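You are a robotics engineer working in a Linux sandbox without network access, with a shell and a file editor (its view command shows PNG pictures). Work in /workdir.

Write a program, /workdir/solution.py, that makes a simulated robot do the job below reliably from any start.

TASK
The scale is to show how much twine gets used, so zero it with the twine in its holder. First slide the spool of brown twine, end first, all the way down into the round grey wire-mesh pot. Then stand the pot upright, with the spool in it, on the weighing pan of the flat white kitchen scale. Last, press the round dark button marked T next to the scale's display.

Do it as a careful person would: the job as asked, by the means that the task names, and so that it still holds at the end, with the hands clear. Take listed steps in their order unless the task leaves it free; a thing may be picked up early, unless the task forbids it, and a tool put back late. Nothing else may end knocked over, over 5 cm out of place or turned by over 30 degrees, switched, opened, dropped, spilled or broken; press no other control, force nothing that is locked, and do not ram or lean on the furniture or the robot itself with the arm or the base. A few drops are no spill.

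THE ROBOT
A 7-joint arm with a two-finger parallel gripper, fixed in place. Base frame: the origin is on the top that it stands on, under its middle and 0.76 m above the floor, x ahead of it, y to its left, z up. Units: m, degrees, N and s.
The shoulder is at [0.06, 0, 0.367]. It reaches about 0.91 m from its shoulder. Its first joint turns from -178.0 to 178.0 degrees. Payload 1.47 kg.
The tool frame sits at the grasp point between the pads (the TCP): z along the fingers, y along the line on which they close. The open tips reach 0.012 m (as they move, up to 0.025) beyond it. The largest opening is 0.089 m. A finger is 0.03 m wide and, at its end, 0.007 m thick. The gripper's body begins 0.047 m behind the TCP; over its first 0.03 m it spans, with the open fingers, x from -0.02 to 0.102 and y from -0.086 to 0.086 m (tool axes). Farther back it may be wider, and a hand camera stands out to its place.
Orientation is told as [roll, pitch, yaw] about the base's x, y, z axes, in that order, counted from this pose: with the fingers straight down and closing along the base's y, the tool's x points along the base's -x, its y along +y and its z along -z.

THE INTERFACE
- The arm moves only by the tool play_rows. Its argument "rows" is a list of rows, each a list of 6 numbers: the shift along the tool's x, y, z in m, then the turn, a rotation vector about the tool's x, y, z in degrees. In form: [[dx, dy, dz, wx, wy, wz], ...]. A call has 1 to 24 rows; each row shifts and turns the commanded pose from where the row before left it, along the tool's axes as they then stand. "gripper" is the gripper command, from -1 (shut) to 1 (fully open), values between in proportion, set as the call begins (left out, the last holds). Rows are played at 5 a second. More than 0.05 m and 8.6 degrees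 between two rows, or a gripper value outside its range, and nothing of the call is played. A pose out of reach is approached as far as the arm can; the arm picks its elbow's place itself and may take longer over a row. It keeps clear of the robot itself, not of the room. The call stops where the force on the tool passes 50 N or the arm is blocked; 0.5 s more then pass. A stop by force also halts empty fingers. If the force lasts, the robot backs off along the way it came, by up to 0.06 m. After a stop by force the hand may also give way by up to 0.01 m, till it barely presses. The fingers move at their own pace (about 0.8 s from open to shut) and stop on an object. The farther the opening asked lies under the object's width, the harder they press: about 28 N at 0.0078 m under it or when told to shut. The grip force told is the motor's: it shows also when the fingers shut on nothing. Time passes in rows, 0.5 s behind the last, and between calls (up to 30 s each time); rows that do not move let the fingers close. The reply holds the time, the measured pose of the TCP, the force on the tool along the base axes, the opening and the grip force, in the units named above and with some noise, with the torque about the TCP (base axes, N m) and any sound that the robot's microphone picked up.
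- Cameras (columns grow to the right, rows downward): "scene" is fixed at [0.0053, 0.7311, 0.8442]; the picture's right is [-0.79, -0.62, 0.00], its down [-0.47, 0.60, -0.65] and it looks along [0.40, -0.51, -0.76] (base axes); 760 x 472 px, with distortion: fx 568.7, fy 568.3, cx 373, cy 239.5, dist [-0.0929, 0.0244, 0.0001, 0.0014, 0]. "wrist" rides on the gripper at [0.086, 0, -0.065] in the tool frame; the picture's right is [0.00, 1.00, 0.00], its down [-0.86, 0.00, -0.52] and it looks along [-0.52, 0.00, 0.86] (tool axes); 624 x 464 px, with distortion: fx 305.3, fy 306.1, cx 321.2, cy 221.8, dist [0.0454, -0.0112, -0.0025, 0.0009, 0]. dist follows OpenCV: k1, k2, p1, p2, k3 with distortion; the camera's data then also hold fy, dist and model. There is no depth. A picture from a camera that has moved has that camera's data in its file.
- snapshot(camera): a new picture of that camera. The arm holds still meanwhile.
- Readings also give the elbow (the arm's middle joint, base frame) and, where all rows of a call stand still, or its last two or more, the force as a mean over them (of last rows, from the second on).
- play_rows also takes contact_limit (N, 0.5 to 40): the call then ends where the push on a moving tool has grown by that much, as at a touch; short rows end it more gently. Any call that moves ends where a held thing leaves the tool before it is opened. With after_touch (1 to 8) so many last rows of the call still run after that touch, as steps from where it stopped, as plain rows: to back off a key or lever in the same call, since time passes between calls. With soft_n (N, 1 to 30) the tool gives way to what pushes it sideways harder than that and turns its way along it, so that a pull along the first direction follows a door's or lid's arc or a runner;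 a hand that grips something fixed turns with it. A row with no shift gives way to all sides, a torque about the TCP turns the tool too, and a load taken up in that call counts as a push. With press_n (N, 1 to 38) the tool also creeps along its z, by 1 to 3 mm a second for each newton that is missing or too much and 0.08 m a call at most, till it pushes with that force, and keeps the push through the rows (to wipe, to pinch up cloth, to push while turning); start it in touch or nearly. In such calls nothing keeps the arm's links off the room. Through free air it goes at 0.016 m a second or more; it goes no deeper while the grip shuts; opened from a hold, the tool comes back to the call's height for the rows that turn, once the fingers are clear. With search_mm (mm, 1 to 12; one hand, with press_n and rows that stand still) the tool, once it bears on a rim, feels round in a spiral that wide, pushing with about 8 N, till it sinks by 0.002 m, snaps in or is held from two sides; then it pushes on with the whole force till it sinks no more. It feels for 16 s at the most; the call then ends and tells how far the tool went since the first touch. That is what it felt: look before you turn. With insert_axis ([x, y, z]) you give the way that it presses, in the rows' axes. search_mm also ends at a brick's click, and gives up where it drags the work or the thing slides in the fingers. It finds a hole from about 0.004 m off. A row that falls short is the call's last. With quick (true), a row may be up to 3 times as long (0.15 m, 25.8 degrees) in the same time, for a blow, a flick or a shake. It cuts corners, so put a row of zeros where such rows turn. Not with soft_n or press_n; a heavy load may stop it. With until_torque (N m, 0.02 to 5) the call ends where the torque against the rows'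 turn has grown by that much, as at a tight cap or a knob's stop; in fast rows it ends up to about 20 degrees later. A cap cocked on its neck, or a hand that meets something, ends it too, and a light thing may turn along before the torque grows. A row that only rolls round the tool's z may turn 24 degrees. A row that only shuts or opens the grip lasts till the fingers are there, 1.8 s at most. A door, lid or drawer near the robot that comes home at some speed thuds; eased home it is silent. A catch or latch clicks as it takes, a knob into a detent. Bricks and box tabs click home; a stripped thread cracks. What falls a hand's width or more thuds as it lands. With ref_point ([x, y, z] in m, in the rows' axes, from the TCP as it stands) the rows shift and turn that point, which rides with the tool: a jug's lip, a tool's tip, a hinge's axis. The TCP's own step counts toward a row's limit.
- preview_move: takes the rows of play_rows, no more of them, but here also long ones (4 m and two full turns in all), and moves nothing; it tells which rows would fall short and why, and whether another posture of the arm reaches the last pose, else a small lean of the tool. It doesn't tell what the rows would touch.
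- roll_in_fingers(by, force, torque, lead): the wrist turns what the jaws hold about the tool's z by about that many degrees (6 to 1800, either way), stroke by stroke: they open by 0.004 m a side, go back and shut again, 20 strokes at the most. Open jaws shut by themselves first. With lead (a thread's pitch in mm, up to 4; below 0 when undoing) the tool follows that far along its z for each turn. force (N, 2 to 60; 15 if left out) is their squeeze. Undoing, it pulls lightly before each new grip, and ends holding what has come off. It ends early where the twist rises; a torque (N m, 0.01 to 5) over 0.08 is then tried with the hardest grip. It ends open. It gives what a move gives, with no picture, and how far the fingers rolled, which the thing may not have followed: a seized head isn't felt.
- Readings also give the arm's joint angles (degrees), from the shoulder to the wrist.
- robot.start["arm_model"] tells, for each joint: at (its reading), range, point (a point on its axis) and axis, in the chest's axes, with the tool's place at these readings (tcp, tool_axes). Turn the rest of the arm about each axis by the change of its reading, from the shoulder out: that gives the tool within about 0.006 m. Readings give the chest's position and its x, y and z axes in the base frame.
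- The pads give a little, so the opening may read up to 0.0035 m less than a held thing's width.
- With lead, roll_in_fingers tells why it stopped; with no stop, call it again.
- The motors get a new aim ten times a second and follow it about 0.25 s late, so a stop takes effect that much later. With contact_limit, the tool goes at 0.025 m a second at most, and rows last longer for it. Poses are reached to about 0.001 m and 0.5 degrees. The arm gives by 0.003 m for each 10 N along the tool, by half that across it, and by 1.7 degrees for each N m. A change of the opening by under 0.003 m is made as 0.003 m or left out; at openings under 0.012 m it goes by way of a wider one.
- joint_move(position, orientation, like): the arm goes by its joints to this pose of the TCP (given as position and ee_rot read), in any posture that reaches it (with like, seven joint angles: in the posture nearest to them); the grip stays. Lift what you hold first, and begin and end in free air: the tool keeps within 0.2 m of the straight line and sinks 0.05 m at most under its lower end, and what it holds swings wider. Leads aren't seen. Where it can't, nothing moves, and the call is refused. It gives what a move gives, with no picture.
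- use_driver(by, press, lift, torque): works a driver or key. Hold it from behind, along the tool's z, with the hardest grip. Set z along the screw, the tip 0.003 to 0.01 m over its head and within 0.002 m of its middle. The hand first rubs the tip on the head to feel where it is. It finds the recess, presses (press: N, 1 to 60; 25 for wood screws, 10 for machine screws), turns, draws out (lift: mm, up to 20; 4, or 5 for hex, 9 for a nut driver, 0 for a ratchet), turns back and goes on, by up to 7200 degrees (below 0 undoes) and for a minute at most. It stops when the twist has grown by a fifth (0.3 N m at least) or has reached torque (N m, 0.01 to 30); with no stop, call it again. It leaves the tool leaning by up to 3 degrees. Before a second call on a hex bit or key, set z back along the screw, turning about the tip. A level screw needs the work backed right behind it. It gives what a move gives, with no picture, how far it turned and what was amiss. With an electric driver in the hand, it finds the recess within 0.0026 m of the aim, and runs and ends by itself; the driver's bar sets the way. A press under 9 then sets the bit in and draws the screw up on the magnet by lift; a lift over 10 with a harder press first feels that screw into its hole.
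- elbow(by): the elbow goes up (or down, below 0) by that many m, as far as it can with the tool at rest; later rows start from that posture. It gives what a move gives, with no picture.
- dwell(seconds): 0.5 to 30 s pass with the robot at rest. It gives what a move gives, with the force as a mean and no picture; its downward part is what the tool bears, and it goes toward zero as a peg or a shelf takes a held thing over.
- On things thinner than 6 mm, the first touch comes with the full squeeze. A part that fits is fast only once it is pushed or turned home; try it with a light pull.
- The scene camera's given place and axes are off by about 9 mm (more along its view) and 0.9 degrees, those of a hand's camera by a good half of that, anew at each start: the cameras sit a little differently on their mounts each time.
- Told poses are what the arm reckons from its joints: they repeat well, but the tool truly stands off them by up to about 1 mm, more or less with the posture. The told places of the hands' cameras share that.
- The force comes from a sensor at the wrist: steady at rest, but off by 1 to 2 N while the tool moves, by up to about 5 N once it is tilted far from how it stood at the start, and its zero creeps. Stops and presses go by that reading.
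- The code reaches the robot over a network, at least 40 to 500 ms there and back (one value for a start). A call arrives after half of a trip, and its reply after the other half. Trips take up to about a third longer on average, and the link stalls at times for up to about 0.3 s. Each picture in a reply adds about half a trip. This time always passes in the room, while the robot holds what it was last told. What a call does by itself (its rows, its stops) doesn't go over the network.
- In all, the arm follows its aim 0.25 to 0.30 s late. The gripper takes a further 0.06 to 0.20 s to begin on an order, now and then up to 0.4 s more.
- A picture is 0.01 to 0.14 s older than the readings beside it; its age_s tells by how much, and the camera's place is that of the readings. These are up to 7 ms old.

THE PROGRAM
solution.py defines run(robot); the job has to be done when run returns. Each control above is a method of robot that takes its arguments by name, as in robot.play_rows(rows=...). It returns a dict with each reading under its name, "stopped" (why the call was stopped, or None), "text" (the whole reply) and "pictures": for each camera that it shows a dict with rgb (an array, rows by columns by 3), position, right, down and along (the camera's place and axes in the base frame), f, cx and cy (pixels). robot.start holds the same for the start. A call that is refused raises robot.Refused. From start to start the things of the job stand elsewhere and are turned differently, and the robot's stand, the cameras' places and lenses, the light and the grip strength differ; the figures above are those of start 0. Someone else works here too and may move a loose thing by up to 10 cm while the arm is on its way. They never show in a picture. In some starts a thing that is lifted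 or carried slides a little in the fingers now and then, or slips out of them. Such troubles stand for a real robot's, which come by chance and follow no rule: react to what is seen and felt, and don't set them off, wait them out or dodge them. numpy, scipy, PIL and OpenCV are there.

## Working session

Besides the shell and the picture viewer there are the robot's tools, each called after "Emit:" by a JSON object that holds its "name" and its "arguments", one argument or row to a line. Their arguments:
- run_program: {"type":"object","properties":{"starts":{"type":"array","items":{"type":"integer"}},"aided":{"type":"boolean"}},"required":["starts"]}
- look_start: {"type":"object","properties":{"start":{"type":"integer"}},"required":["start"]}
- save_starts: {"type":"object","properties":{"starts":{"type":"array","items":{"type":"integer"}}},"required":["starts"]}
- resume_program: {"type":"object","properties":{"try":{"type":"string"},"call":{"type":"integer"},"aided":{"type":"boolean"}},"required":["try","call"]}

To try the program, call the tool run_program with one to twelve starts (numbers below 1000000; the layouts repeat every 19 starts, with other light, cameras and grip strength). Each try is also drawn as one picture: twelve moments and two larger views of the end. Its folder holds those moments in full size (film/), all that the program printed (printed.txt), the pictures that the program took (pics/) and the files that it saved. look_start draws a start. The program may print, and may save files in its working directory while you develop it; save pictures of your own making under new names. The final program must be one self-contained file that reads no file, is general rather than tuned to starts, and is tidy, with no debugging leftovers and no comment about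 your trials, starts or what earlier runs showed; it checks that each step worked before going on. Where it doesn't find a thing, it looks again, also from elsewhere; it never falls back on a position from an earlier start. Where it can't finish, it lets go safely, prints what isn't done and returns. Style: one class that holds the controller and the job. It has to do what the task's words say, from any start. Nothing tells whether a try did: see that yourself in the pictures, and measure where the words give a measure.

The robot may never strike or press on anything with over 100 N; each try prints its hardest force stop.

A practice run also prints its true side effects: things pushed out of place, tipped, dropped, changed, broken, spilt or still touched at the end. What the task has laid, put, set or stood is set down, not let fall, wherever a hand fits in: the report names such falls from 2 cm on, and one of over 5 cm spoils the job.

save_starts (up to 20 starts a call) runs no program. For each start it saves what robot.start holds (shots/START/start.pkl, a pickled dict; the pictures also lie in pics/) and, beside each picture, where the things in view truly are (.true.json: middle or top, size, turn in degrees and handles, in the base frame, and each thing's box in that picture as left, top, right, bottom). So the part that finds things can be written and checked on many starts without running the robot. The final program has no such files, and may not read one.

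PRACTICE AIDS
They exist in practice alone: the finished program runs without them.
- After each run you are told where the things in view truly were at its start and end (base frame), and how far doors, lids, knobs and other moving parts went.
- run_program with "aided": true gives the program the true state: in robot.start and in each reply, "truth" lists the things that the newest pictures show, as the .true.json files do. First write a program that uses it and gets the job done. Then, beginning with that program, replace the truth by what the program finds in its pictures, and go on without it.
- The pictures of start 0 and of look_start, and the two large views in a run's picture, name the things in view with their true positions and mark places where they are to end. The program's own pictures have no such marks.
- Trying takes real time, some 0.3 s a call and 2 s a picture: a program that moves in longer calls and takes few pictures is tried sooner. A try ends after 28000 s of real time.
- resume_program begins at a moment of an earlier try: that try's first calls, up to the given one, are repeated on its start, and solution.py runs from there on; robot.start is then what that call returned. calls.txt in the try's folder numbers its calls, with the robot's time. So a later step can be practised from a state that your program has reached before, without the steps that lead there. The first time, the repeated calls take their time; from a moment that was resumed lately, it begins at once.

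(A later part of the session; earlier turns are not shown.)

```bash
cd /workdir; sed -n 420,800p work/job.py
```

```text
            self.move(self.drawn_back(self.pose()), speed=0.06)
        return False

    @staticmethod
    def drawn_back(pose):
        position, axes = pose
        return position - 0.045 * axes[:, 2] + 0.025 * UP, axes

    def parts(self, kind):
        """What goes along when a thing is moved."""
        filled = kind == 'pot' and 'spool' in self.known and self.known['spool'].in_pot
        return ['pot', 'spool'] if filled else [kind]

    # ------------------------------------------------------------------ reach and room

    def strain(self, pose, opening, ignore=()):
        """How awkward a pose is; infinite where it is out of reach or the hand has no room."""
        position, axes = pose
        outward = self.turn('z', self.bearing(position))[:, 0] + 0.5 * UP
        aside = self.unit(outward - (outward @ axes[:, 2]) * axes[:, 2])
        stretch = np.linalg.norm(position - WRIST_BEHIND * axes[:, 2] - WRIST_ASIDE * aside - self.shoulder)
        spin = self.spin(position, axes)
        if not WRIST_RANGE[0] < stretch < WRIST_RANGE[1] or abs(spin) > 150:
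            return np.inf
        balls = self.hand_balls(opening)
        centres = position + balls[:, :3] @ axes.T
        room = (np.minimum(self.gaps(centres, ignore), centres[:, 2] + 0.003) - balls[:, 3]).min()
        if room < 0.004:
            return np.inf
        tilt = np.degrees(np.arccos(np.clip(-axes[2, 2], -1, 1)))
        return ((spin / 70) ** 2 + (tilt / 35) ** 2 + 4 * self.ramp(room, 0.025, 0.004) ** 2
                + 2 * self.ramp(stretch, WRIST_RANGE[1] - 0.025, WRIST_RANGE[1]) ** 2
                + 2 * self.ramp(stretch, WRIST_RANGE[0] + 0.03, WRIST_RANGE[0]) ** 2)

    def hand_balls(self, opening):
        """The hand as balls, [x, y, z, radius] in the tool's frame."""
        tip, half = self.tip(opening), opening / 2
        finger = [(x, half + 0.0035, tip - 0.004, 0.005) for x in (-0.011, 0.011)]
        finger += [(x, half + 0.007, tip - 0.03, 0.009) for x in (-0.008, 0.008)]
        finger += [(0, 0.033 + 0.8 * half, tip - 0.062, 0.017)]
        return np.vstack([finger, np.array(finger) * [1, -1, 1, 1], HAND_BALLS])

    def gaps(self, points, ignore=()):
        """Distance of each point to the nearest of the robot's stand and the known things."""
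        def outside(excess):
            return np.linalg.norm(np.maximum(excess, 0), axis=1)

        gaps = [outside(np.abs(points - PLATE_AT) - PLATE_HALF)]
        gaps += [np.hypot(points[:, 0] - x, points[:, 1] - y) - radius for x, y, radius in COLUMNS]
        for kind, thing in self.known.items():
            if kind in ignore:
                continue
            if kind == 'scale':
                gaps.append(outside(np.abs(self.from_scale(points)) - [*SCALE_HALF, SCALE_TOP]))
            else:
                along = (points - thing.centre) @ thing.axis
                across = np.linalg.norm(points - thing.centre - along[:, None] * thing.axis, axis=1)
                gaps.append(outside(np.c_[across - RADIUS[kind], np.abs(along) - HALF_HEIGHT[kind]]))
        return np.min(gaps, axis=0)

    def first_in_reach(self, options):
        """Of (strain, waypoints, extra) options, one with little strain that the arm can follow."""
        options = sorted((option for option in options if option[0] < np.inf), key=lambda option: option[0])
        for rank in np.unique(np.geomspace(1, len(options), 70).round().astype(int)) if options else ():
            _, way, extra = options[rank - 1]
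            poses = [self.commanded]
            for pose in way:
                poses += self.path(poses[-1], pose, 0.2, around=True, turn=45)
            rows = self.rows(poses[1:])
            if len(rows) <= 24 and 'would fall short' not in self.robot.preview_move(rows=rows)['text']:
                return way, extra
        return None, None

    # ------------------------------------------------------------------ moving

    def pose(self):
        axes = Rotation.from_euler('xyz', self.readings['ee_rot'], degrees=True).as_matrix() @ FINGERS_DOWN
        return np.array(self.readings['position'], float), axes

    def attitude(self, point, lean, spin=0):
        """Tool axes with the camera facing away from the shoulder, turned by spin, fingers leaning out."""
        return self.turn('z', self.bearing(point) + spin) @ self.turn('y', -lean) @ np.diag([1.0, -1.0, -1.0])

    def bearing(self, point):
        return np.degrees(np.arctan2(point[1] - self.shoulder[1], point[0] - self.shoulder[0]))

    def distance_out(self, point):
        return np.hypot(point[0] - self.shoulder[0], point[1] - self.shoulder[1])

    def spin(self, position, axes):
        return (np.degrees(np.arctan2(axes[0, 1], -axes[1, 1])) - self.bearing(position) + 180) % 360 - 180

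    def path(self, start, end, step, around=False, turn=6.0):
        """Poses from start to end: straight, or around the robot's own column."""
        swing = self.bearing(end[0]) - self.bearing(start[0])
        heading = swing + self.spin(*end) - self.spin(*start)
        rest = Rotation.from_matrix(start[1].T @ self.turn('z', -heading) @ end[1]).as_rotvec()
        swing *= around
        first, last = start[0] - self.shoulder, self.turn('z', -swing) @ (end[0] - self.shoulder)
        length = np.hypot(np.linalg.norm(last - first),
                          np.radians(swing) * max(self.distance_out(start[0]), self.distance_out(end[0])))
        count = int(max(1, np.ceil(length / step), np.ceil((abs(heading) + np.degrees(np.linalg.norm(rest))) / turn)))
        return [(self.shoulder + self.turn('z', share * swing) @ (first + share * (last - first)),
                 self.turn('z', share * heading) @ start[1] @ Rotation.from_rotvec(share * rest).as_matrix())
                for share in np.arange(1, count + 1) / count]

    def rows(self, poses):
        rows = []
        for (here, axes), (there, next_axes) in zip([self.commanded] + poses, poses):
            turn = Rotation.from_matrix(axes.T @ next_axes).as_rotvec(degrees=True)
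            rows.append([*((there - here) @ axes), *turn])
        return rows

    def play(self, rows, **options):
        """Plays rows; tells whether they all ran.  A thing that has slipped out is given up."""
        rows = [[float(value) for value in row] for row in rows]
        for first in range(0, len(rows), 24):
            self.readings = self.robot.play_rows(rows=rows[first:first + 24], **options)
            lost = self.held and ('left the tool' in self.readings['text']
                                  or self.readings['width'] < 2 * RADIUS[self.held.kind] - 0.009)
            if lost or self.readings['stopped']:
                self.commanded = self.pose()
                if lost:
                    self.note_slip()
                return False
        return True

    def note_slip(self):
        position, axes = self.pose()
        kind = self.held.kind
        self.known[kind] = self.thing(self.at(position + axes @ self.held.centre, HALF_HEIGHT[kind]), UP)
        self.release()
        self.robot.dwell(seconds=1.5)

    def move(self, pose, speed=0.2, around=False, via=()):
        """Goes to a pose through free air; tells whether the tool got there with what it held."""
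        for waypoints in ([*via, pose], [pose]):
            poses = [self.commanded]
            for waypoint in waypoints:
                poses += self.path(poses[-1], waypoint, speed / 5, around)
            if not self.play(self.rows(poses[1:])):
                return False
            position, axes = self.pose()
            miss = np.linalg.norm(position - pose[0]), Rotation.from_matrix(axes.T @ pose[1]).magnitude()
            if miss[0] < 0.0016 and miss[1] < np.radians(0.9):
                self.commanded = pose
                return True
            self.commanded = position, axes
            if via and miss[0] > 0.02:
                break
        return miss[0] < 0.004 and miss[1] < np.radians(2)

    def feel(self, pose, force):
        """Creeps straight to a pose; tells whether something stopped the tool on the way."""
        if not self.play(self.rows(self.path(self.commanded, pose, 0.005, turn=1.0)), contact_limit=force):
            return True
        arrived = np.linalg.norm(self.pose()[0] - pose[0]) < 0.004
        self.commanded = pose if arrived else self.pose()
        return not arrived

    def travel(self, pose):
        """Goes to a pose by way of a height that clears the things on the table."""
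        position, axes = self.commanded
        high = self.at(pose[0], max(pose[0][2], TRAVEL_HEIGHT)), pose[1]
        if position[2] < high[0][2] - 0.015:
            self.move((self.at(position, high[0][2]), axes))
        if abs(self.bearing(pose[0]) - self.readings['joint angles'][0]) > 65:
            self.unfold(pose[0])
        arrived = self.move(high, around=True)
        if not arrived and not self.readings['stopped']:
            self.unfold(pose[0])
            arrived = self.move(high, around=True)
        return arrived and (pose[0][2] >= TRAVEL_HEIGHT or self.move(pose))

    def unfold(self, point):
        """Rises and takes the plain posture, elbow up and camera outward, facing a point."""
        position, axes = self.pose()
        self.move((self.at(position, 0.33), axes))
        start, end = np.clip([self.bearing(position), self.bearing(point)], -135, 135)
        for bearing in np.linspace(end, start, int(np.ceil(abs(end - start) / 70 + 0.7)))[::-1]:
            home = self.at(self.shoulder + 0.40 * self.turn('z', bearing)[:, 0], 0.33)
            orientation = Rotation.from_matrix(self.attitude(home, 0) @ FINGERS_DOWN).as_euler('xyz', degrees=True)
            try:
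                self.readings = self.robot.joint_move(position=home.tolist(), orientation=orientation.tolist(),
                                                      like=[float(bearing), 0, 0, 120, 0, 60, 0])
            except self.robot.Refused:
                continue
            self.commanded = self.pose()

    def grip(self, opening):
        if opening < FULL_OPENING or self.readings['width'] < FULL_OPENING - 0.001:
            self.play([[0] * 6] * 3, gripper=2 * opening / FULL_OPENING - 1)

    def hover(self, point, spin=0, aside=0.0, height=TRAVEL_HEIGHT):
        """Goes where the hand's camera has a good view of a point on the table."""
        options = []
        for lean in range(-30, 56, 5):
            axes = self.attitude(point, lean, spin)
            pose = self.at(point - (height - 0.06) * axes[:, 2] + aside * axes[:, 1], height), axes
            options.append((self.strain(pose, FULL_OPENING), pose))
        strain, pose = min(options, key=lambda option: option[0])
        return strain < np.inf and self.travel(pose)

    # ------------------------------------------------------------------ looking

    def look(self, camera='wrist'):
        shot = self.robot.snapshot(camera=camera)['pictures'][camera]
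        return self.digest(shot, self.mount, blur=2.0) if camera == 'wrist' else self.digest(shot)

    def locate(self, kind):
        """Finds a thing and measures it from above; returns the view in which it was measured."""
        for guess, height in self.guesses(kind):
            for _ in range(3):
                self.hover(guess.centre, height=height)
                view = self.look()
                found = self.sightings(kind, view, GOOD_MATCH[kind])
                if not found:
                    break
                thing = min(found, key=lambda one: 0.5 * np.linalg.norm(one.centre - guess.centre) - one.match)
                if height == TRAVEL_HEIGHT and np.linalg.norm((thing.centre - guess.centre)[:2]) < 0.05:
                    self.known[kind] = thing
                    if all(np.linalg.norm(thing.centre - place) > 0.03 for place in self.footings):
                        self.footings.append(thing.centre)
                    return view
                guess, height = thing, TRAVEL_HEIGHT
        raise RuntimeError(f'the {kind} is nowhere to be seen')

    def guesses(self, kind):
        """Where to look, and from how high: where it last was, then what the cameras suggest."""
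        last = self.known.get(kind)
        if last:
            yield last, TRAVEL_HEIGHT
            yield last, LOOKOUT_HEIGHT
        for guess in self.sightings(kind, self.look('scene'), GOOD_MATCH[kind] - 0.1)[:3]:
            yield guess, LOOKOUT_HEIGHT
        bearing = self.bearing(last.centre if last else self.pose()[0])
        for angle in sorted(range(-120, 121, 40), key=lambda angle: abs(angle - bearing)):
            point = self.at(self.shoulder + 0.40 * self.turn('z', angle)[:, 0], LOOKOUT_HEIGHT)
            if self.travel((point, self.attitude(point, 38))):
                for camera in ('wrist', 'scene'):
                    for guess in self.sightings(kind, self.look(camera), GOOD_MATCH[kind] - 0.05)[:1]:
                        yield guess, LOOKOUT_HEIGHT

    def look_again(self, kind):
        """The thing as seen from here, or None if it is not about where it was."""
        thing = self.known[kind]
        view = self.look()
        if self.lies(thing):
            return thing if self.still_there(kind, view) else None
        if kind == 'pot':
            now = self.fit_pot(view, thing.centre, thing.axis)
        elif thing.in_pot:
            now = self.fit_spool_in_pot(view)
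        else:
            now = self.fit_spool(view, thing.centre, thing.axis)
        now.axis = now.axis * np.sign(now.axis @ thing.axis)
        return now if now.match > GOOD_MATCH[kind] - 0.15 else None

    def still_there(self, kind, view):
        thing = self.known[kind]
        filled = self.fill(view, kind, thing.centre, thing.axis, band_weight=0) > 0.68
        if kind == 'pot':
            return self.pot_match(view, thing.centre, thing.axis) > 0.25 or (filled and self.lies(thing))
        return filled

    def calibrate(self):
        """Works out how the hand's camera really sits, from views of the pot from three sides."""
        for _ in range(4):
            self.mount = np.zeros(6)
            views = [self.locate('pot')]
            pot = self.known['pot']
            for spin, aside in ((-75, 0.05), (75, -0.05)):
                if self.hover(pot.centre, spin, aside) or self.hover(pot.centre, spin / 2):
                    views.append(self.look())
            found = [(view, self.sightings('pot', view, GOOD_MATCH['pot'] - 0.1)) for view in views]
            seen = [(view, (pots[0].ranged - view.origin) @ view.axes) for view, pots in found if pots]

            def misfit(x):
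                errors = [x[:3] / [0.005, 0.005, 0.010], x[3:6] / np.radians(0.4)]
                for view, point in seen:
                    expected = (np.array([*x[6:], pot.centre[2]]) - view.origin) @ view.axes
                    error = Rotation.from_rotvec(x[3:6]).apply(point) + x[:3] - expected
                    ray = self.unit(point)
                    errors += [(error - (error @ ray) * ray) / 0.0007, [error @ ray / 0.002]]
                return np.concatenate(errors)

            fit = least_squares(misfit, [0] * 6 + [*pot.centre[:2]])
            if len(seen) == 3 and np.abs(fit.fun).max() < 4:
                self.mount = fit.x[:6]
                pot.centre[:2] = fit.x[6:]
                return
        raise RuntimeError('the views of the pot do not agree')

    def sightings(self, kind, view, least=0.4):
        """The things of a kind that a picture seems to show, the likeliest first."""
        found = {'pot': self.find_pots, 'spool': self.find_spools, 'scale': self.find_scales}[kind](view)
        return sorted((one for one in found if one.match > least), key=lambda one: -one.match)

    # ------------------------------------------------------------------ outlines

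    def outline(self, view, kind, centre, axis):
        angles = np.arange(32) * np.pi / 16
        ring = np.c_[np.cos(angles), np.sin(angles)] @ self.frame(axis)[:, :2].T
        points = [centre + radius * ring + end * height * axis for radius, height in PROFILE[kind] for end in (1, -1)]
        return cv2.convexHull(self.project(view, np.concatenate(points)))[:, 0]

    @staticmethod
    def silhouette(view, outline, margin=0):
        """A soft mask of a convex outline, and the part of the picture that the mask covers."""
        size = np.array(view.shade.shape[::-1])
        low = np.clip(np.floor(outline.min(axis=0)) - margin - 1, 0, size - 1).astype(int)
        high = np.clip(np.ceil(outline.max(axis=0)) + margin + 2, low + 1, size).astype(int)
        mask = np.zeros((high - low)[::-1], np.uint8)
        cv2.fillConvexPoly(mask, np.int32((outline - low) * 16), 255, cv2.LINE_AA, 4)
        return mask / np.float32(255), np.s_[low[1]:high[1], low[0]:high[0]]

    def cover(self, view, kind, centre, axis):
        """Pixels inside a thing's outline that look like it, less the others; dark ones count as neither."""
        mask, part = self.silhouette(view, self.outline(view, kind, centre, axis))
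        return float((mask * (2 * view.like[kind][part] - 1) * view.lit[part]).sum())

    def fill(self, view, kind, centre, axis, band_weight=1):
        """The share inside a thing's outline that looks like it, less that share in a band around it."""
        outline = self.outline(view, kind, centre, axis)
        area = cv2.contourArea(outline)
        margin = int(min(0.15 * np.sqrt(area), 15)) + 1
        mask, part = self.silhouette(view, outline, margin)
        band = cv2.dilate(mask, cv2.getStructuringElement(cv2.MORPH_ELLIPSE, (2 * margin + 1,) * 2)) - mask
        like = view.like[kind][part] * view.lit[part]
        inside = (mask * like).sum() / max((mask * view.lit[part]).sum(), 0.4 * area, 1)
        return float(inside - band_weight * (band * like).sum() / max(band.sum(), 1))

    # ------------------------------------------------------------------ seeing the pot

    def pot_rings(self, axis, count):
        """Points on the rim and on the foot ring, from the centre, with tangents and outward normals."""
        angles = np.arange(2 * count) * 2 * np.pi / count
        outward = np.c_[np.cos(angles), np.sin(angles)] @ self.frame(axis)[:, :2].T
        points = POT_RING_RADIUS * outward + np.outer(np.repeat(POT_RING_HEIGHTS, count), axis)
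        return np.float32(points), np.float32(np.cross(axis, outward)), outward

    def pot_match(self, view, centres, axis, count=60):
        """How much of the pot's two rings shows as edges, leaving out what twine hides."""
        points, tangents, _ = self.pot_rings(axis, count)
        support, free = self.edge_support(view, view.wide_edges, np.float32(centres)[..., None, :] + points, tangents)
        return (support * free).sum(axis=-1) / np.maximum(free.sum(axis=-1), 1.3 * count)

    def find_pots(self, view):
        """Standing pots by their rings; failing that, a patch of mesh lying near where the pot stood."""
        grid, shown = self.table_grid(view, HALF_HEIGHT['pot'], 0.003)
        if not shown.any():
            return []
        parts = np.array_split(grid[shown], shown.sum() // 4000 + 1)
        score = np.zeros(shown.shape)
        score[shown] = np.concatenate([self.pot_match(view, part, UP, 20) for part in parts])
        found = [self.fit_pot(view, grid[i].astype(float), UP) for i in self.peaks(score, 4, 9)]
        if 'pot' in self.known and all(pot.match < GOOD_MATCH['pot'] for pot in found):
            grid, patches = self.patches(view, view.like['pot'], RADIUS['pot'])
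            patches *= self.unit(grid - view.origin)[..., 2] < -0.75
            patches *= np.linalg.norm(grid - self.known['pot'].centre, axis=2) < 0.25
            bare = [] if 'spool' in self.parts('pot') else [self.known.get('spool')]
            for i in self.peaks(patches - 0.35, 3, 11):
                if all(np.linalg.norm(grid[i] - spool.centre) > 0.05 for spool in bare if spool):
                    found.append(self.fit_lying_pot(view, grid[i].astype(float)))
        return found

    def fit_lying_pot(self, view, centre):
        """Fits the outline to the patch of mesh, then the rings to its edges."""
        def placed(x):
            return centre + [x[0], x[1], 0], self.turn('z', x[2])[:, 0]

        def score(x):
            return self.fill(view, 'pot', *placed(x)) + self.pot_match(view, *placed(x))

        starts = [[x, y, yaw] for x in (-0.008, 0, 0.008) for y in (-0.008, 0, 0.008) for yaw in range(0, 180, 12)]
        pot = self.fit_pot(view, *placed(self.climb(score, [0.003, 0.003, 5], max(starts, key=score))[0]))
        pot.match = 0.5 * pot.match + 0.68 * self.fill(view, 'pot', pot.centre, pot.axis, band_weight=0.5)
        return pot

    def fit_pot(self, view, centre, axis):
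        """Fits the rings roughly in any pose, then finely, and rests the pot on what is under it."""
```

```bash
cd /workdir; sed -n 800,1160p work/job.py
```

```text
        """Fits the rings roughly in any pose, then finely, and rests the pot on what is under it."""
        frame = self.frame(axis)
        shifts = np.c_[np.eye(3)[:, :2], self.unit(centre - view.origin)]

        def placed(x):
            return centre + shifts @ x[:3], self.unit(frame @ [x[3], x[4], 1])

        def score(x):
            return self.pot_match(view, *placed(x)) - (x[2] / 0.12) ** 2 - (x[3] ** 2 + x[4] ** 2)

        x, match = self.climb(score, [0.002, 0.002, 0.005, 0.03, 0.03])
        if axis[2] == 1:
            upright, upright_match = self.climb(lambda x: score(np.r_[x, 0, 0]), [0.002, 0.002, 0.005])
            hemmed = self.gaps(self.at(placed(x)[0], 0.01)[None], ['pot', 'spool'])[0] < RADIUS['pot'] + 0.01
            if upright_match > match - (0.1 if hemmed else 0.25):
                x, match = np.r_[upright, 0, 0], upright_match
        centre, axis = placed(x)
        if abs(axis[2]) < 0.2:
            axis = self.unit(axis * [1, 1, 0])
        ranged = self.fit_ring_edges(view, centre, axis) if match > 0.4 else centre
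        height = HALF_HEIGHT['pot'] * abs(axis[2]) + RADIUS['pot'] * np.hypot(*axis[:2])
        if 'scale' in self.known and np.all(np.abs(self.from_scale(ranged)[:2]) < SCALE_HALF):
            height += SCALE_TOP
        ray = ranged + POT_RING_HEIGHTS[0] * axis[2] * axis - view.origin
        off_level = (height - ranged[2]) / ray[2]
        pot = self.thing(ranged + off_level * ray, axis, match)
        pot.ranged = ranged
        pot.match -= 1.6 * max(abs(off_level) - 0.07, 0) + 2 * max(0.5 - self.darkness(view, pot), 0) ** 2
        return pot

    def darkness(self, view, pot):
        """How much darker than its surroundings a pot is, which tells it from other round things."""
        mask, part = self.silhouette(view, self.outline(view, 'pot', pot.centre, pot.axis), 12)
        inside, around = view.shade[part][mask > 0], view.shade[part][mask == 0]
        return np.percentile(around, 75) - np.median(inside) if inside.size and around.size else 0.0

    def fit_ring_edges(self, view, centre, axis):
        """The centre at which both edges of each ring show best."""
        count = 60
        points, tangents, outward = self.pot_rings(axis, count)
        ray = centre + POT_RING_HEIGHTS[0] * axis[2] * axis - view.origin
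        across = self.unit(np.cross(tangents, centre + points - view.origin))
        half = (POT_RING_HALF_WIDTH * np.abs((across * outward).sum(axis=1))
                + np.repeat(POT_RING_HALF_HEIGHTS, count) * np.abs(across @ axis))
        edges = np.float32([points + side * half[:, None] * across for side in (1, -1)])
        weights = np.repeat([1.0, 0.5 if axis[2] > 0.7 else 1.0], count)
        for step, reach in ((0.0007, 5), (0.0002, 4)):
            lattice = np.mgrid[(slice(-reach, reach + 1),) * 3].reshape(3, -1).T * step
            centres = centre + lattice @ [[1, 0, 0], [0, 1, 0], ray / 0.06]
            support, _ = self.edge_support(view, view.fine_edges, np.float32(centres)[:, None, None] + edges, tangents)
            centre = centres[np.argmax(np.sqrt(np.maximum(support, 0).prod(axis=1)) @ weights)]
        return centre

    def find_pot_past_spool(self, view):
        """The pot as seen past the held spool, or None."""
        position, axes = self.pose()
        outline = self.outline(view, 'spool', position + axes @ self.held.centre, axes @ self.held.axis)
        hidden = cv2.fillConvexPoly(np.zeros(view.shade.shape, np.uint8), np.int32(outline), 1)
        hidden = cv2.dilate(hidden, np.ones((7, 7), np.uint8)) > 0
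        view.wide_edges[hidden] = view.fine_edges[hidden] = 0
        pot = self.fit_pot(view, self.known['pot'].centre, UP)
        if pot.match > GOOD_MATCH['pot'] - 0.12:
            return pot
        if self.still_there('pot', view):
            return self.known['pot']
        found = self.sightings('pot', view, GOOD_MATCH['pot'] - 0.05)
        return next((pot for pot in found if self.apart(pot, self.known['pot']) < 0.13), None)

    def mouth_is_ahead(self, pot):
        """Whether a lying pot's axis points to its mouth: of its two ends, the floor looks plain."""
        roughness = []
        for end in (1, -1):
            middle = pot.centre + end * HALF_HEIGHT['pot'] * pot.axis
            self.hover(middle + end * 0.10 * pot.axis - 0.06 * self.turn('z', self.bearing(middle))[:, 0])
            view = self.look()
            lattice = np.mgrid[-1:1:30j, -1:1:30j].reshape(2, -1).T
            disc = middle + 0.028 * lattice[np.hypot(*lattice.T) < 1] @ self.frame(pot.axis)[:, :2].T
            pixels = self.project(view, disc)
            grain = np.abs(view.shade - cv2.GaussianBlur(view.shade, (0, 0), 2))
            roughness.append(np.median(self.sample(grain, pixels)) + 0.1 * self.sample(view.like['spool'], pixels).mean())
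        return roughness[0] > roughness[1]

    # ------------------------------------------------------------------ seeing the spool

    def find_spools(self, view):
        grid, patches = self.patches(view, view.like['spool'] * view.lit, 0.045)
        level = [self.turn('z', yaw)[:, 0] for yaw in range(0, 180, 30)]
        found = []
        for i in self.peaks(patches - 0.08, 4, 11):
            centre = grid[i].astype(float)
            lying = max(level, key=lambda axis: self.cover(view, 'spool', self.resting(centre, axis), axis))
            fits = [self.fit_spool(view, centre, axis) for axis in (UP, lying)]
            found.append(max(fits, key=lambda one: self.cover(view, 'spool', one.centre, one.axis) * (1 + 0.03 * one.axis[2])))
        return found

    def fit_spool(self, view, centre, axis):
        """Fits the spool at rest: on its end, tipped onto its shoulder, or on its side."""
        frame = self.frame(axis)

        def placed(x):
            tipped = self.unit(frame @ [x[2], x[3], 1])
            return self.resting(centre + [x[0], x[1], 0], tipped), tipped

        x, _ = self.climb(lambda x: self.cover(view, 'spool', *placed(x)), [0.005, 0.005, 0.12, 0.12])
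        centre, axis = placed(x)
        axis = axis * np.copysign(1, axis[2])
        if axis[2] > np.cos(np.radians(9)):
            axis = UP
        elif axis[2] < 0.35:
            axis = self.unit(axis * [1, 1, 0])
        x, _ = self.climb(lambda x: self.cover(view, 'spool', self.resting(centre + [*x, 0], axis), axis), [0.002] * 2)
        centre = self.resting(centre + [*x, 0], axis)
        return self.thing(centre, axis, self.fill(view, 'spool', centre, axis))

    def resting(self, point, axis):
        """The centre of the spool resting over a point with this axis."""
        side, up = np.hypot(*axis[:2]), abs(axis[2])
        height = max(SPOOL_CORE_RADIUS * side + HALF_HEIGHT['spool'] * up, RADIUS['spool'] * side + SPOOL_SHOULDER * up)
        if 'scale' in self.known and np.all(np.abs(self.from_scale(point)[:2]) < SCALE_HALF):
            height += SCALE_TOP
        return self.at(point, height)

    def fit_spool_in_pot(self, view):
        """Fits the spool on the pot's axis or near it, seated or higher up."""
        seat, axis = self.seat(), self.known['pot'].axis

        def placed(x):
            return seat + np.clip(x, [-0.006, -0.006, 0], [0.006, 0.006, 0.1])

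        centre = placed(self.climb(lambda x: self.cover(view, 'spool', placed(x), axis), [0.002, 0.002, 0.006])[0])
        return self.thing(centre, axis, self.fill(view, 'spool', centre, axis), in_pot=True)

    def spool_is_seated(self, view):
        spool = self.fit_spool_in_pot(view)
        if spool.match > GOOD_MATCH['spool'] - 0.1:
            self.known['spool'] = spool
            return spool.centre[2] < self.seat()[2] + 0.012
        if 'spool' in self.known:
            self.known['spool'].in_pot = False
        return False

    def measure_held_spool(self, view):
        """Takes in how far the spool has slid and swung between the pads."""
        position, axes = self.pose()
        held = self.held

        def placed(x):
            swing = self.turn('y', x[2])
            return PAD_POINT + swing @ (held.centre - PAD_POINT) + [x[0], 0, x[1]], swing @ held.axis

        def score(x):
            centre, axis = placed(x)
            return self.cover(view, 'spool', position + axes @ centre, axes @ axis)

        held.centre, held.axis = placed(self.climb(score, [0.002, 0.003, 3])[0])

    # ------------------------------------------------------------------ seeing the scale

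    def on_scale(self, place, xy, height=SCALE_TOP):
        xy = np.asarray(xy) - BUTTON_AT
        points = np.concatenate([xy, np.full(xy.shape[:-1] + (1,), height)], axis=-1)
        return points @ self.turn('z', place[2]).T + [place[0], place[1], 0]

    def from_scale(self, points):
        place = self.known['scale'].place
        return (points - [place[0], place[1], 0]) @ self.turn('z', place[2]) + [*BUTTON_AT, 0]

    @staticmethod
    def box_edges(middle, half, corner, count):
        sides = (([1, 0], [0, 1]), ([1, 0], [0, -1]), ([0, 1], [1, 0]), ([0, 1], [-1, 0]))
        along = np.linspace(-1, 1, count)[:, None]
        points = [middle + half * side + along * (half - corner) * run for run, side in sides]
        return np.concatenate(points), np.repeat([run for run, _ in sides], count, axis=0)

    def find_scales(self, view):
        """Takes dark spots on a plain ground as the button, and turns the scale's outline about them."""
        step = 0.002
        grid, shown = self.table_grid(view, BUTTON_TOP, step)
        shade = self.sample(view.shade, self.project(view, grid))
        radius = step * np.hypot(*np.mgrid[-10:11, -10:11])
        disc, band = np.float32(radius < BUTTON_RADIUS), np.float32(np.abs(radius - 0.015) < 0.003)
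        inner, outer, square = (cv2.filter2D(image, -1, kernel / kernel.sum())
                                for image, kernel in ((shade, disc), (shade, band), (shade ** 2, band)))
        spots = (outer - inner - 2 * np.sqrt(np.abs(square - outer ** 2))) * shown

        angles = np.arange(32) * np.pi / 16
        ring = np.c_[np.cos(angles), np.sin(angles)]
        parts = [self.box_edges(0, SCALE_HALF, SCALE_CORNER, 24), self.box_edges(DISPLAY_AT, DISPLAY_HALF, 0.003, 8),
                 (BUTTON_AT + BUTTON_RADIUS * ring, ring[:, ::-1] * [-1, 1])]
        points, tangents = (np.concatenate(part) for part in zip(*parts))
        weights = np.concatenate([np.full(len(part[0]), share / len(part[0])) for part, share in zip(parts, (0.5, 0.25, 0.25))])

        def match(place):
            support, _ = self.edge_support(view, view.wide_edges, self.on_scale(place, points),
                                           tangents @ self.turn('z', place[2])[:, :2].T)
            return support @ weights

        starts = [max(([*grid[i][:2], yaw] for yaw in range(0, 360, 3)), key=match) for i in self.peaks(spots, 24, 9)]
        found = []
        for start in sorted(starts, key=match)[-4:]:
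            place, score = self.climb(match, [0.001, 0.001, 1], start)
            scale = self.thing(self.on_scale(place, [0.02, -0.03]), UP, score)
            scale.place = place
            found.append(scale)
        return found

    def display_shows_zero(self):
        """Whether the display's centred text is as short as '0 g'; None if it glares from all sides."""
        place = self.known['scale'].place
        x, y = np.meshgrid(np.arange(-0.029, 0.0291, 0.0005), np.arange(-0.009, 0.0091, 0.0005))
        points = self.on_scale(place, DISPLAY_AT + np.dstack([x, y]))
        for aside in (0, 0.11, -0.11):
            self.hover(self.on_scale(place, DISPLAY_AT), aside=aside)
            view = self.look()
            pixels = self.project(view, points)
            shade = self.sample(view.shade, pixels)
            ink = cv2.morphologyEx(shade, cv2.MORPH_BLACKHAT, np.ones((11, 11), np.uint8)).mean(axis=0)
            middle, ends = ink[np.abs(x[0]) < 0.016].mean(), ink[np.abs(x[0]) > 0.020].mean()
            if middle > 0.04 and self.in_frame(view, pixels).all():
                return bool(ends < 0.35 * middle)
        return None

    # ------------------------------------------------------------------ pictures

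    def digest(self, shot, mount=np.zeros(6), blur=1.0):
        """A picture's camera, corrected by mount, with maps of its edges, grain and twine colour."""
        axes = Rotation.from_matrix(np.array([shot[name] for name in ('right', 'down', 'along')]).T).as_matrix()
        rgb = shot['rgb'].astype(np.float32)
        smooth = cv2.GaussianBlur(rgb, (0, 0), 0.9)
        grey = smooth.mean(axis=2)
        chroma = -np.diff(np.log(smooth + 4), axis=2)
        chroma -= np.median(chroma[grey >= np.percentile(grey, 60)], axis=0)
        warmth, off_hue = chroma @ np.float32([0.47, 0.88]), np.abs(chroma @ np.float32([0.88, -0.47]))
        brown = self.ramp(warmth, 0.18, 0.40) * self.ramp(off_hue, 0.22, 0.12)

        shade = cv2.GaussianBlur(np.log(rgb.mean(axis=2) + 15), (0, 0), 0.7)
        dx, dy = (cv2.Scharr(shade, -1, *order, scale=1 / 32) for order in ((1, 0), (0, 1)))
        fine = np.dstack([dx * dx - dy * dy, 2 * dx * dy, dx * dx + dy * dy])
        wide = cv2.GaussianBlur(fine, (0, 0), blur)
        rough = np.sqrt(np.maximum(wide[..., 2] - np.hypot(wide[..., 0], wide[..., 1]), 0))
        grain = self.ramp(rough / np.percentile(rough, 30), 2.5, 5) * self.ramp(grey, 15, 35)
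        return Record(
            origin=np.array(shot['position']) + axes @ mount[:3],
            axes=axes @ Rotation.from_rotvec(mount[3:]).as_matrix(),
            lens=[float(value) for value in (shot['f'], shot.get('fy', shot['f']), shot['cx'], shot['cy'])],
            dist=[float(value) for value in shot.get('dist', [0] * 5)],
            wide_edges=np.dstack([wide[..., :2] / (wide[..., 2:] + 0.012 ** 2), 1 - brown]),
            fine_edges=np.dstack([fine[..., :2] / (fine[..., 2:] + 0.02 ** 2) ** 0.75, 1 - brown]),
            shade=shade, like={'pot': np.maximum(np.float32(grain), brown), 'spool': brown}, lit=self.ramp(grey, 8, 28))

    @staticmethod
    def project(view, points):
        local = (np.float32(points) - np.float32(view.origin)) @ np.float32(view.axes)
        depth = np.maximum(local[..., 2], 0.01)
        x, y = np.clip(local[..., 0] / depth, -1.5, 1.5), np.clip(local[..., 1] / depth, -1.5, 1.5)
        (k1, k2, p1, p2, k3), (fx, fy, cx, cy) = view.dist, view.lens
        r2 = x * x + y * y
        gain = 1 + r2 * (k1 + r2 * (k2 + r2 * k3)) + 2 * (p1 * y + p2 * x)
        return np.stack([(x * gain + p2 * r2) * fx + cx, (y * gain + p1 * r2) * fy + cy], axis=-1)

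    @staticmethod
    def in_frame(view, pixels):
        return np.all((pixels > 0) & (pixels < view.shade.shape[::-1]), axis=-1)

    @staticmethod
    def sample(image, pixels):
        values = cv2.remap(image, pixels.reshape(-1, pixels.shape[-2], 2), None, cv2.INTER_LINEAR)
        return values.reshape(pixels.shape[:-1] + image.shape[2:])

    def edge_support(self, view, edges, points, tangents):
        """How well the picture's edges run along the tangents, and how free of twine it is there."""
        pixels = self.project(view, points)
        dx, dy = np.moveaxis(self.project(view, points + 0.001 * tangents) - pixels, -1, 0)
        cosine, sine, free = np.moveaxis(self.sample(edges, pixels), -1, 0)
        return (cosine * (dy * dy - dx * dx) - 2 * sine * dx * dy) / (dx * dx + dy * dy + 1e-9), free

    def table_grid(self, view, height, step):
        """A level grid of places about the robot, and which of them the picture shows."""
        def lay(low, high, spacing):
            x, y = np.meshgrid(np.arange(low[0], high[0], spacing), np.arange(low[1], high[1], spacing))
            grid = np.float32(np.dstack([x, y, np.full_like(x, height)]))
            pixels, rays = self.project(view, grid), self.unit(grid - view.origin)
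            shown = self.in_frame(view, pixels) & (rays[..., 2] < -0.3) & (rays @ view.axes[:, 2] > 0.3)
            shown &= np.hypot(x - self.shoulder[0], y - self.shoulder[1]) < 0.95
            return grid, shown & np.any(np.abs(grid - PLATE_AT)[..., :2] > PLATE_HALF[:2] - 0.02, axis=2)

        grid, shown = lay(self.shoulder - 1, self.shoulder + 1, 0.02)
        if shown.any():
            return lay(grid[shown].min(axis=0) - 0.02, grid[shown].max(axis=0) + 0.02, step)
        return grid, shown

    def patches(self, view, image, height):
        """A level grid, and how much each place looks like the middle of a hand-sized patch of the image."""
        grid, shown = self.table_grid(view, height, 0.004)
        flat = np.float32(self.sample(image, self.project(view, grid)) * shown)
        return grid, (cv2.GaussianBlur(flat, (0, 0), 5) - cv2.GaussianBlur(flat, (0, 0), 14)) * shown

    # ------------------------------------------------------------------ small helpers

    @staticmethod
    def peaks(score, count, spread):
        top = (score == maximum_filter(score, spread)) & (score > 0)
        return [tuple(i) for i in np.argwhere(top)[np.argsort(-score[top])[:count]]]

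    @staticmethod
    def climb(score, steps, start=None):
        """The nearby maximum of a score, with its value; steps are the first strides."""
        steps = np.array(steps, float)
        best = np.zeros(len(steps)) if start is None else np.array(start) / steps
        for size in (1.0, -0.5):
            simplex = best + np.vstack([np.zeros(len(steps)), size * np.eye(len(steps))])
            found = minimize(lambda x: -score(x * steps), best, method='Nelder-Mead',
                             options={'initial_simplex': simplex, 'xatol': 0.03, 'fatol': np.inf})
            best = found.x
        return best * steps, -found.fun

    @staticmethod
    def thing(centre, axis, match=0.0, in_pot=False):
        return Record(centre=centre, axis=axis, match=match, in_pot=in_pot)

    @staticmethod
    def lies(thing):
        return abs(thing.axis[2]) < 0.7

    @staticmethod
    def apart(one, other):
        """How far two poses of a thing differ, at its worse end."""
        return max(np.linalg.norm(one.centre - other.centre + end * (one.axis - other.axis)) for end in (-0.04, 0.04))

    @staticmethod
    def tip(opening):
        return np.interp(opening, *TIP_BY_OPENING)

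    @staticmethod
    def at(point, height):
        return np.array([point[0], point[1], height], float)

    @staticmethod
    def unit(vectors):
        return vectors / np.maximum(np.linalg.norm(vectors, axis=-1, keepdims=True), 1e-9)

    @staticmethod
    def ramp(values, low, high):
        return np.clip((values - low) / (high - low), 0, 1)

    @staticmethod
    def turn(axis, degrees):
        cosine, sine = np.cos(np.radians(degrees)), np.sin(np.radians(degrees))
        if axis == 'y':
            return np.array([[cosine, 0, sine], [0, 1, 0], [-sine, 0, cosine]])
        return np.array([[cosine, -sine, 0], [sine, cosine, 0], [0, 0, 1]])

    def frame(self, axis):
        """Axes whose z is the given one and whose y is level."""
        return (self.turn('z', np.degrees(np.arctan2(axis[1], axis[0])))
                @ self.turn('y', np.degrees(np.arccos(np.clip(axis[2], -1, 1)))))


def run(robot):
    TwineJob(robot).run()
```

```bash
cd /workdir; ls runs | tail -20; ls runs/020_1; grep -n -i -B3 -A1 "force\b.*stop\|stopped" runs/020_1/out.txt | cut -c1-260 | head -120
```

```text
016_start5
016_start7
016_start9
017_start10
017_start11
017_start4
018_start10
018_start11
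018_start16
018_start4
019_start10
019_start11
019_start16
019_start4
020_start1
020_start15
020_start3
020_start56
020_start6
020_start8ls: cannot access 'runs/020_1': No such file or directory
grep: runs/020_1/out.txt: No such file or directory
```

```bash
cd /workdir; cat work/shim.py; cat work/pre_mishap.py; cat work/pics.py; cat work/disp.py; cat work/ev.py
```

```text
# ---- development shim ----
import pickle as _pickle, time as _time
np.set_printoptions(precision=4, suppress=True, linewidth=200)
def _say(*a): open('out.txt', 'a').write(' '.join(map(str, a)) + '\n')
_NAMES = {'pot': 'pen pot', 'spool': 'cord spool', 'scale': 'kitchen scale tare button'}
class _Spy:
    def __init__(s, robot):
        s.r, s.start, s.Refused, s.log, s.T, s.job, s.n = robot, robot.start, robot.Refused, [], {}, None, 0
        s.T.update({t['name']: t for t in robot.start.get('truth', [])})
    def __getattr__(s, name):
        def call(**k):
            s.n += 1
            r = getattr(s.r, name)(**k)
            if name == 'snapshot':
                s.T.update({t['name']: t for t in r.get('truth', [])})
                import sys; f = sys._getframe(2); tags = []
                while f and len(tags) < 2:
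                    if not f.f_code.co_name.startswith('_'): tags.append(f.f_code.co_name)
                    f = f.f_back
                s.log.append(dict(tag='<'.join(tags), cam=k['camera'], pic=r['pictures'][k['camera']], truth={n: s.T[n] for n in s.T if n in _NAMES.values() or 'pan' in n}, mount=s.job.mount.copy(), known=_pickle.loads(_pickle.dumps(s.job.known)), held=_pickle.loads(_pickle.dumps(s.job.held)), state={a: b for a, b in s.job.readings.items() if a not in ('pictures', 'truth')}))
                _say(f'    #{s.n} pic', len(s.log) - 1, k['camera'], s.log[-1]['tag'])
            elif name == 'preview_move':
                if 'short' in r['text']: _say(f'    #{s.n} preview', r['text'][:110])
            else:
                _say(f'    #{s.n}', name[:5], r['t'], r['position'], r['ee_rot'], 'F', r['force'], 'w', r['width'], r['finger_force'], 'q', [round(q) for q in r['joint angles']], (r['stopped'] or '')[:60], r.get('heard', ''))
            return r
        return call
def _thing(job, kind, t):
    if t is None: return 'None'
    T = job.robot.T.get(_NAMES[kind]); c = t.place[:2] if kind == 'scale' else t.centre
    err = ''
    if T and 'truth' in job.robot.start: err = f"err {np.round((c - np.array(T['centre'])[:len(c)]) * 1e3, 1)} tilt {T.get('tilt', '')}"
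    return f'{kind} {np.round(c, 3)} ax {np.round(t.axis, 2)} m {t.match:.2f} {err}'
def _wrap(name, show):
    f = getattr(TwineJob, name)
    def _g(self, *a, **k):
        t = _time.process_time(); r = f(self, *a, **k)
        _say(name, show(self, a, r), f'({_time.process_time() - t:.0f}s)'); return r
    setattr(TwineJob, name, _g)
_wrap('locate', lambda j, a, r: _thing(j, a[0], j.known[a[0]]))
_wrap('look_again', lambda j, a, r: _thing(j, a[0], r))
_wrap('find_pot_past_spool', lambda j, a, r: _thing(j, 'pot', r))
_wrap('calibrate', lambda j, a, r: (np.round(j.mount[:3] * 1e3, 1), np.round(np.degrees(j.mount[3:]), 2), _thing(j, 'pot', j.known['pot'])))
_wrap('fit_spool_in_pot', lambda j, a, r: _thing(j, 'spool', r) if r.match > 0.1 else '-')
_wrap('measure_held_spool', lambda j, a, r: _thing(j, 'spool', j.thing(j.pose()[0] + j.pose()[1] @ j.held.centre, j.pose()[1] @ j.held.axis)))
_wrap('plan_pick', lambda j, a, r: (a[0], None if r[0] is None else ('lean', round(float(np.degrees(np.arctan2(r[1].axis[0], -r[1].axis[2])))), 'spins', round(j.spin(*r[0][2])), round(j.spin(*r[0][-1])))))
_wrap('still_there', lambda j, a, r: (r, round(float(j.pot_match(a[1], j.known['pot'].centre, j.known['pot'].axis) if a[0] == 'pot' else j.fill(a[1], 'spool', j.known['spool'].centre, j.known['spool'].axis, 0)), 2)))
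for _n in ('pick', 'carry', 'slide_in', 'set_down', 'set_aside', 'note_slip', 'press_button', 'display_shows_zero', 'spool_is_seated', 'mouth_is_ahead'):
    _wrap(_n, lambda j, a, r: r)
def run(robot):
    spy = _Spy(robot); job = TwineJob(spy); spy.job = job
    try:
        if '_prelude' in globals(): _prelude(job)
        job.run()
    finally: _pickle.dump(spy.log, open('log.pkl', 'wb'))

def _tip_pot(job):
    while not job.pick('pot', None): job.locate('pot')
    h = job.held; job.carry(h.target, .1); c = job.at(h.target, .07); opts = []
    for spin in np.random.default_rng().permutation(np.arange(-90, 91, 15)):
        for t in (62, -62):
            ax = job.attitude(c, h.lean + t, spin); pose = (c - ax @ h.centre, ax); d = job.unit((ax @ h.axis) * [1, 1, 0])
            if job.strain(pose, FULL_OPENING) < 9 and job.gaps(job.at(c, .03) + np.outer([-.04, .04, .09], d)).min() > .04 and job.from_scale(c + .08 * d)[1] > -.04: opts.append((0, [pose], None))
    way, _ = job.first_in_reach(opts)
    job.move((way[0][0] + .03 * UP, way[0][1])); job.move((way[0][0] - .005 * UP, way[0][1])); job.note_slip()
def _report(job):
    job.robot.dwell(seconds=2); job.robot.snapshot(camera='scene'); job.robot.snapshot(camera='wrist')
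    _say('PRE', MODE, *[(job.robot.T[n]['centre'], job.robot.T[n]['tilt']) for n in ('pen pot', 'cord spool')])
def _once(name, f):
    old = getattr(TwineJob, name)
    def g(self, *a):
        setattr(TwineJob, name, old); return f(self, *a)
    setattr(TwineJob, name, g)
def _prelude(job):
    rng = np.random.default_rng()
    global MODE
    if isinstance(MODE, list): MODE = MODE[rng.integers(len(MODE))]
    if MODE == 'empty': _once('fill_pot', lambda j: (j.locate('spool'), _tip_pot(j), _report(j)) and False)
    if MODE == 'full': _once('move_pot_to_pan', lambda j: (_tip_pot(j), _report(j)) and False)
    def rim(j):
        p, ax = j.pose(); inward = j.turn('z', j.known['scale'].place[2] + 90 + rng.normal(0, 50))[:, 0]
        j.move((p + rng.uniform(.008, .035) * inward, ax)); j.note_slip(); _report(j); return False
    if MODE == 'rim': _once('slide_in', rim)
    def edge(j, target):
        p, ax = j.pose(); e = j.on_scale(j.known['scale'].place, [-SCALE_HALF[0] - rng.uniform(-.005, .025), rng.uniform(.03, .09)])
        j.move((p + j.at(e - target, 0), ax)); j.note_slip(); _report(j); return False
    if MODE == 'edge': _once('set_down', edge)
import sys,pickle,cv2
sys.path.insert(0,'/workdir/work')
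from sheet import sheet
L=pickle.load(open(sys.argv[1]+'/log.pkl','rb'))
ims=[]
for k in map(int,sys.argv[4:]):
    im=cv2.cvtColor(L[k]['pic']['rgb'],cv2.COLOR_RGB2BGR); cv2.putText(im,f"{k} {L[k]['tag']}",(5,20),0,0.6,(0,255,255),2); ims.append(im)
sheet(ims,'/workdir/work/c.png',int(sys.argv[2]),float(sys.argv[3]))
import sys,pickle,cv2,numpy as np,glob
sys.path.insert(0,'/workdir/work')
from job import *
from sheet import sheet
def J(e):
    j=TwineJob.__new__(TwineJob); j.known=e['known']; j.mount=e['mount']; j.shoulder=np.array([.06,0,.367]); j.held=e['held']; j.readings=e['state']; j.footings=[]; return j
if __name__=='__main__':
    ims=[]
    for f in sorted(glob.glob('/workdir/runs/0[01][890]_*/log.pkl')):
        L=pickle.load(open(f,'rb'))
        E=[(k,e) for k,e in enumerate(L) if e['tag']=='locate<zero_scale'][:2]
        for k,e in E:
            j=J(e); v=j.digest(e['pic'],e['mount'],2.0)
            j.known['scale']=j.sightings('scale',v)[0]
            x,y=np.meshgrid(np.arange(-0.04,0.07,0.0005),np.arange(0.02,-0.02,-0.0005))
            P=j.project(v,j.on_scale(j.known['scale'].place,DISPLAY_AT+np.dstack([x,y])))
            im=cv2.remap(cv2.cvtColor(e['pic']['rgb'],cv2.COLOR_RGB2BGR),P,None,cv2.INTER_CUBIC)
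            cv2.putText(im,f.split('/')[-2][9:]+f' {int(j.display_shows_zero(v))}',(2,12),0,0.45,(0,0,255),1); ims.append(im)
    sheet(ims,'/workdir/work/c.png',6,1.0)
# one line per run: the events, compactly
import sys,re
for d in sys.argv[1:]:
    out=[]; 
    for l in open(d+'/out.txt'):
        l=l.rstrip()
        if l.startswith('    #'):
            if 'preview' in l: out.append('~pv')
            elif 'stopped' in l and 'force on the tool changed' not in l and 'left the tool' not in l: out.append('!'+l.split(']')[-1].strip()[:50])
            elif ' pic ' in l and 'display' in l: out.append('v')
            elif ' pic ' in l and 'guesses' in l: out.append('?'+l.split()[3][0])
            continue
        k=l.split()[0]
        e=re.search(r'err \[([^\]]*)\]',l); e=max(abs(float(x)) for x in e[1].split()) if e else 0
        ax=re.search(r'ax \[([^\]]*)\]',l); z=abs(float(ax[1].split()[2])) if ax else 1
        m=re.search(r' m ([-\d.]+)',l); m=m[1][1:] if m else ''
        x=(f'(e{e:.0f})' if e>3.5 else '')+(f'(z{z})' if z<.995 else '')
        if k=='locate': out.append({'pot':'P','spool':'S','scale':'W'}[l.split()[1]]+x)
        elif k=='plan_pick': out.append('plan'+''.join(re.findall(r"'lean', (-?\d+)",l) or ['None'])+'/'+','.join((re.findall(r"'spins', (-?\d+), (-?\d+)",l) or [()])[0]))
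        elif k=='look_again': out.append('again'+('None' if 'None' in l else x)) if x or 'None' in l else 0
        elif k=='still_there': out.append('st'+re.search(r', ([-\d.]+)\)',l)[1])
        elif k=='measure_held_spool': out.append('held'+x+(f"(t{re.search(r'tilt (\d+)',l)[1]})" if re.search(r'tilt (\d+)',l) and 1<int(re.search(r'tilt (\d+)',l)[1])<179 else ''))
        elif k=='find_pot_past_spool': out.append('past'+('None' if 'None' in l else m+x))
        elif k=='fit_spool_in_pot': out.append('in'+m+x) if m else 0
        elif k=='note_slip': out.append('SLIP')
        elif k=='calibrate': out.append('cal'+x)
        elif k in('pick','carry','set_down','press_button'): out.append(k+'F') if 'False' in l else out.append({'set_down':'down','press_button':'click'}[k]) if k in('set_down','press_button') else 0
        elif k in('slide_in','display_shows_zero','mouth_is_ahead'): out.append(k[:5]+l.split()[1][0])
        elif k in('set_aside','spool_is_seated'): pass
        else: out.append(l[:80])
    print(d.split('/')[-1],' '.join(out))
```

```bash
cd /workdir; python3 work/ev.py runs/020_start1; grep -n -B4 -A1 "stopped: \(the \)\?force\|50 N" runs/020_start1/out.txt | cut -c1-230 | head -70; cat runs/020_start1/printed.txt
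```

```text
020_start1 P(e5) cal W P S plan0/0,0 st0.99 SLIP pickF P S plan0/0,0 st0.99 held past.75 slideT P in.87 plan0/1,0 st0.52 SLIP pickF P in.87 plan0/1,0 st0.51 SLIP PRE edge ([0.435, -0.298, 0.039], 90) ([0.428, -0.287, 0.036], 90) ?s P(z0.0) mouthF planNone/ plan60/-14,0 st0.51 again(z0.0) st0.06 pickF P(e7)(z0.0) mouthT planNone/ plan50/66,0 st0.29 again(e7)(z0.0) pickF P(z0.0) mouthF planNone/ plan60/-12,0 st0.56 again(z0.0) st0.15 pickF P(z0.0) mouthT planNone/ plan50/80,0 st0.16 againNone pickF P(z0.0) mouthT planNone/ plan60/76,0 st0.19 again(z0.0) pickF P(z0.0) mouthF planNone/ plan75/-12,0 st0.55 again(z0.0) st0.25 down P(z0.0) mouthF planNone/ plan70/-1,0 st0.5 again(z0.0) st0.11 pickF P(e5)(z0.0) mouthF planNone/ plan65/-2,0 st0.43 again(e5)(z0.0) st0.11 pickF P(e5)(z0.0) mouthF planNone/ plan80/-2,0 st0.31 again(e5)(z0.0) st0.2 pickF P(e5)(z0.0) mouthF planNone/ plan60/-3,0 st0.55 again(e5)(z0.0) st0.2 pickF P(e5)(z0.0) mouthF planNone/ plan65/-2,0 st0.25 againNone pickF P(e5)(z0.0) mouthF planNone/ plan60/-3,0 st0.45 again(e5)(z0.0) st0.23 pickF P(e4)(z0.0) mouthF planNone/ plan60/-2,0 st0.3 again(e4)(z0.0) st-0.01 pickF P(e4)(z0.0) mouthF planNone/ plan85/-3,0 st0.49 again(e4)(z0.0) st0.3 !stopped in row 1: the force on the tool passed its carryF !stopped in row 1: the force on the tool passed its carryF !stopped in row 1: the force on the tool passed its carryF !stopped in row 1: the force on the tool passed its carryF carryF !stopped in row 2: the force on the tool passed its carryF carryF !stopped in row 2: the force on the tool passed its carryF !stopped in row 1: the force on the tool passed its carryF carryF
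Stopped, because there is no room to set the pot down. Not done: put the spool into the pot; stand the pot on the pan; zero the scale.
```

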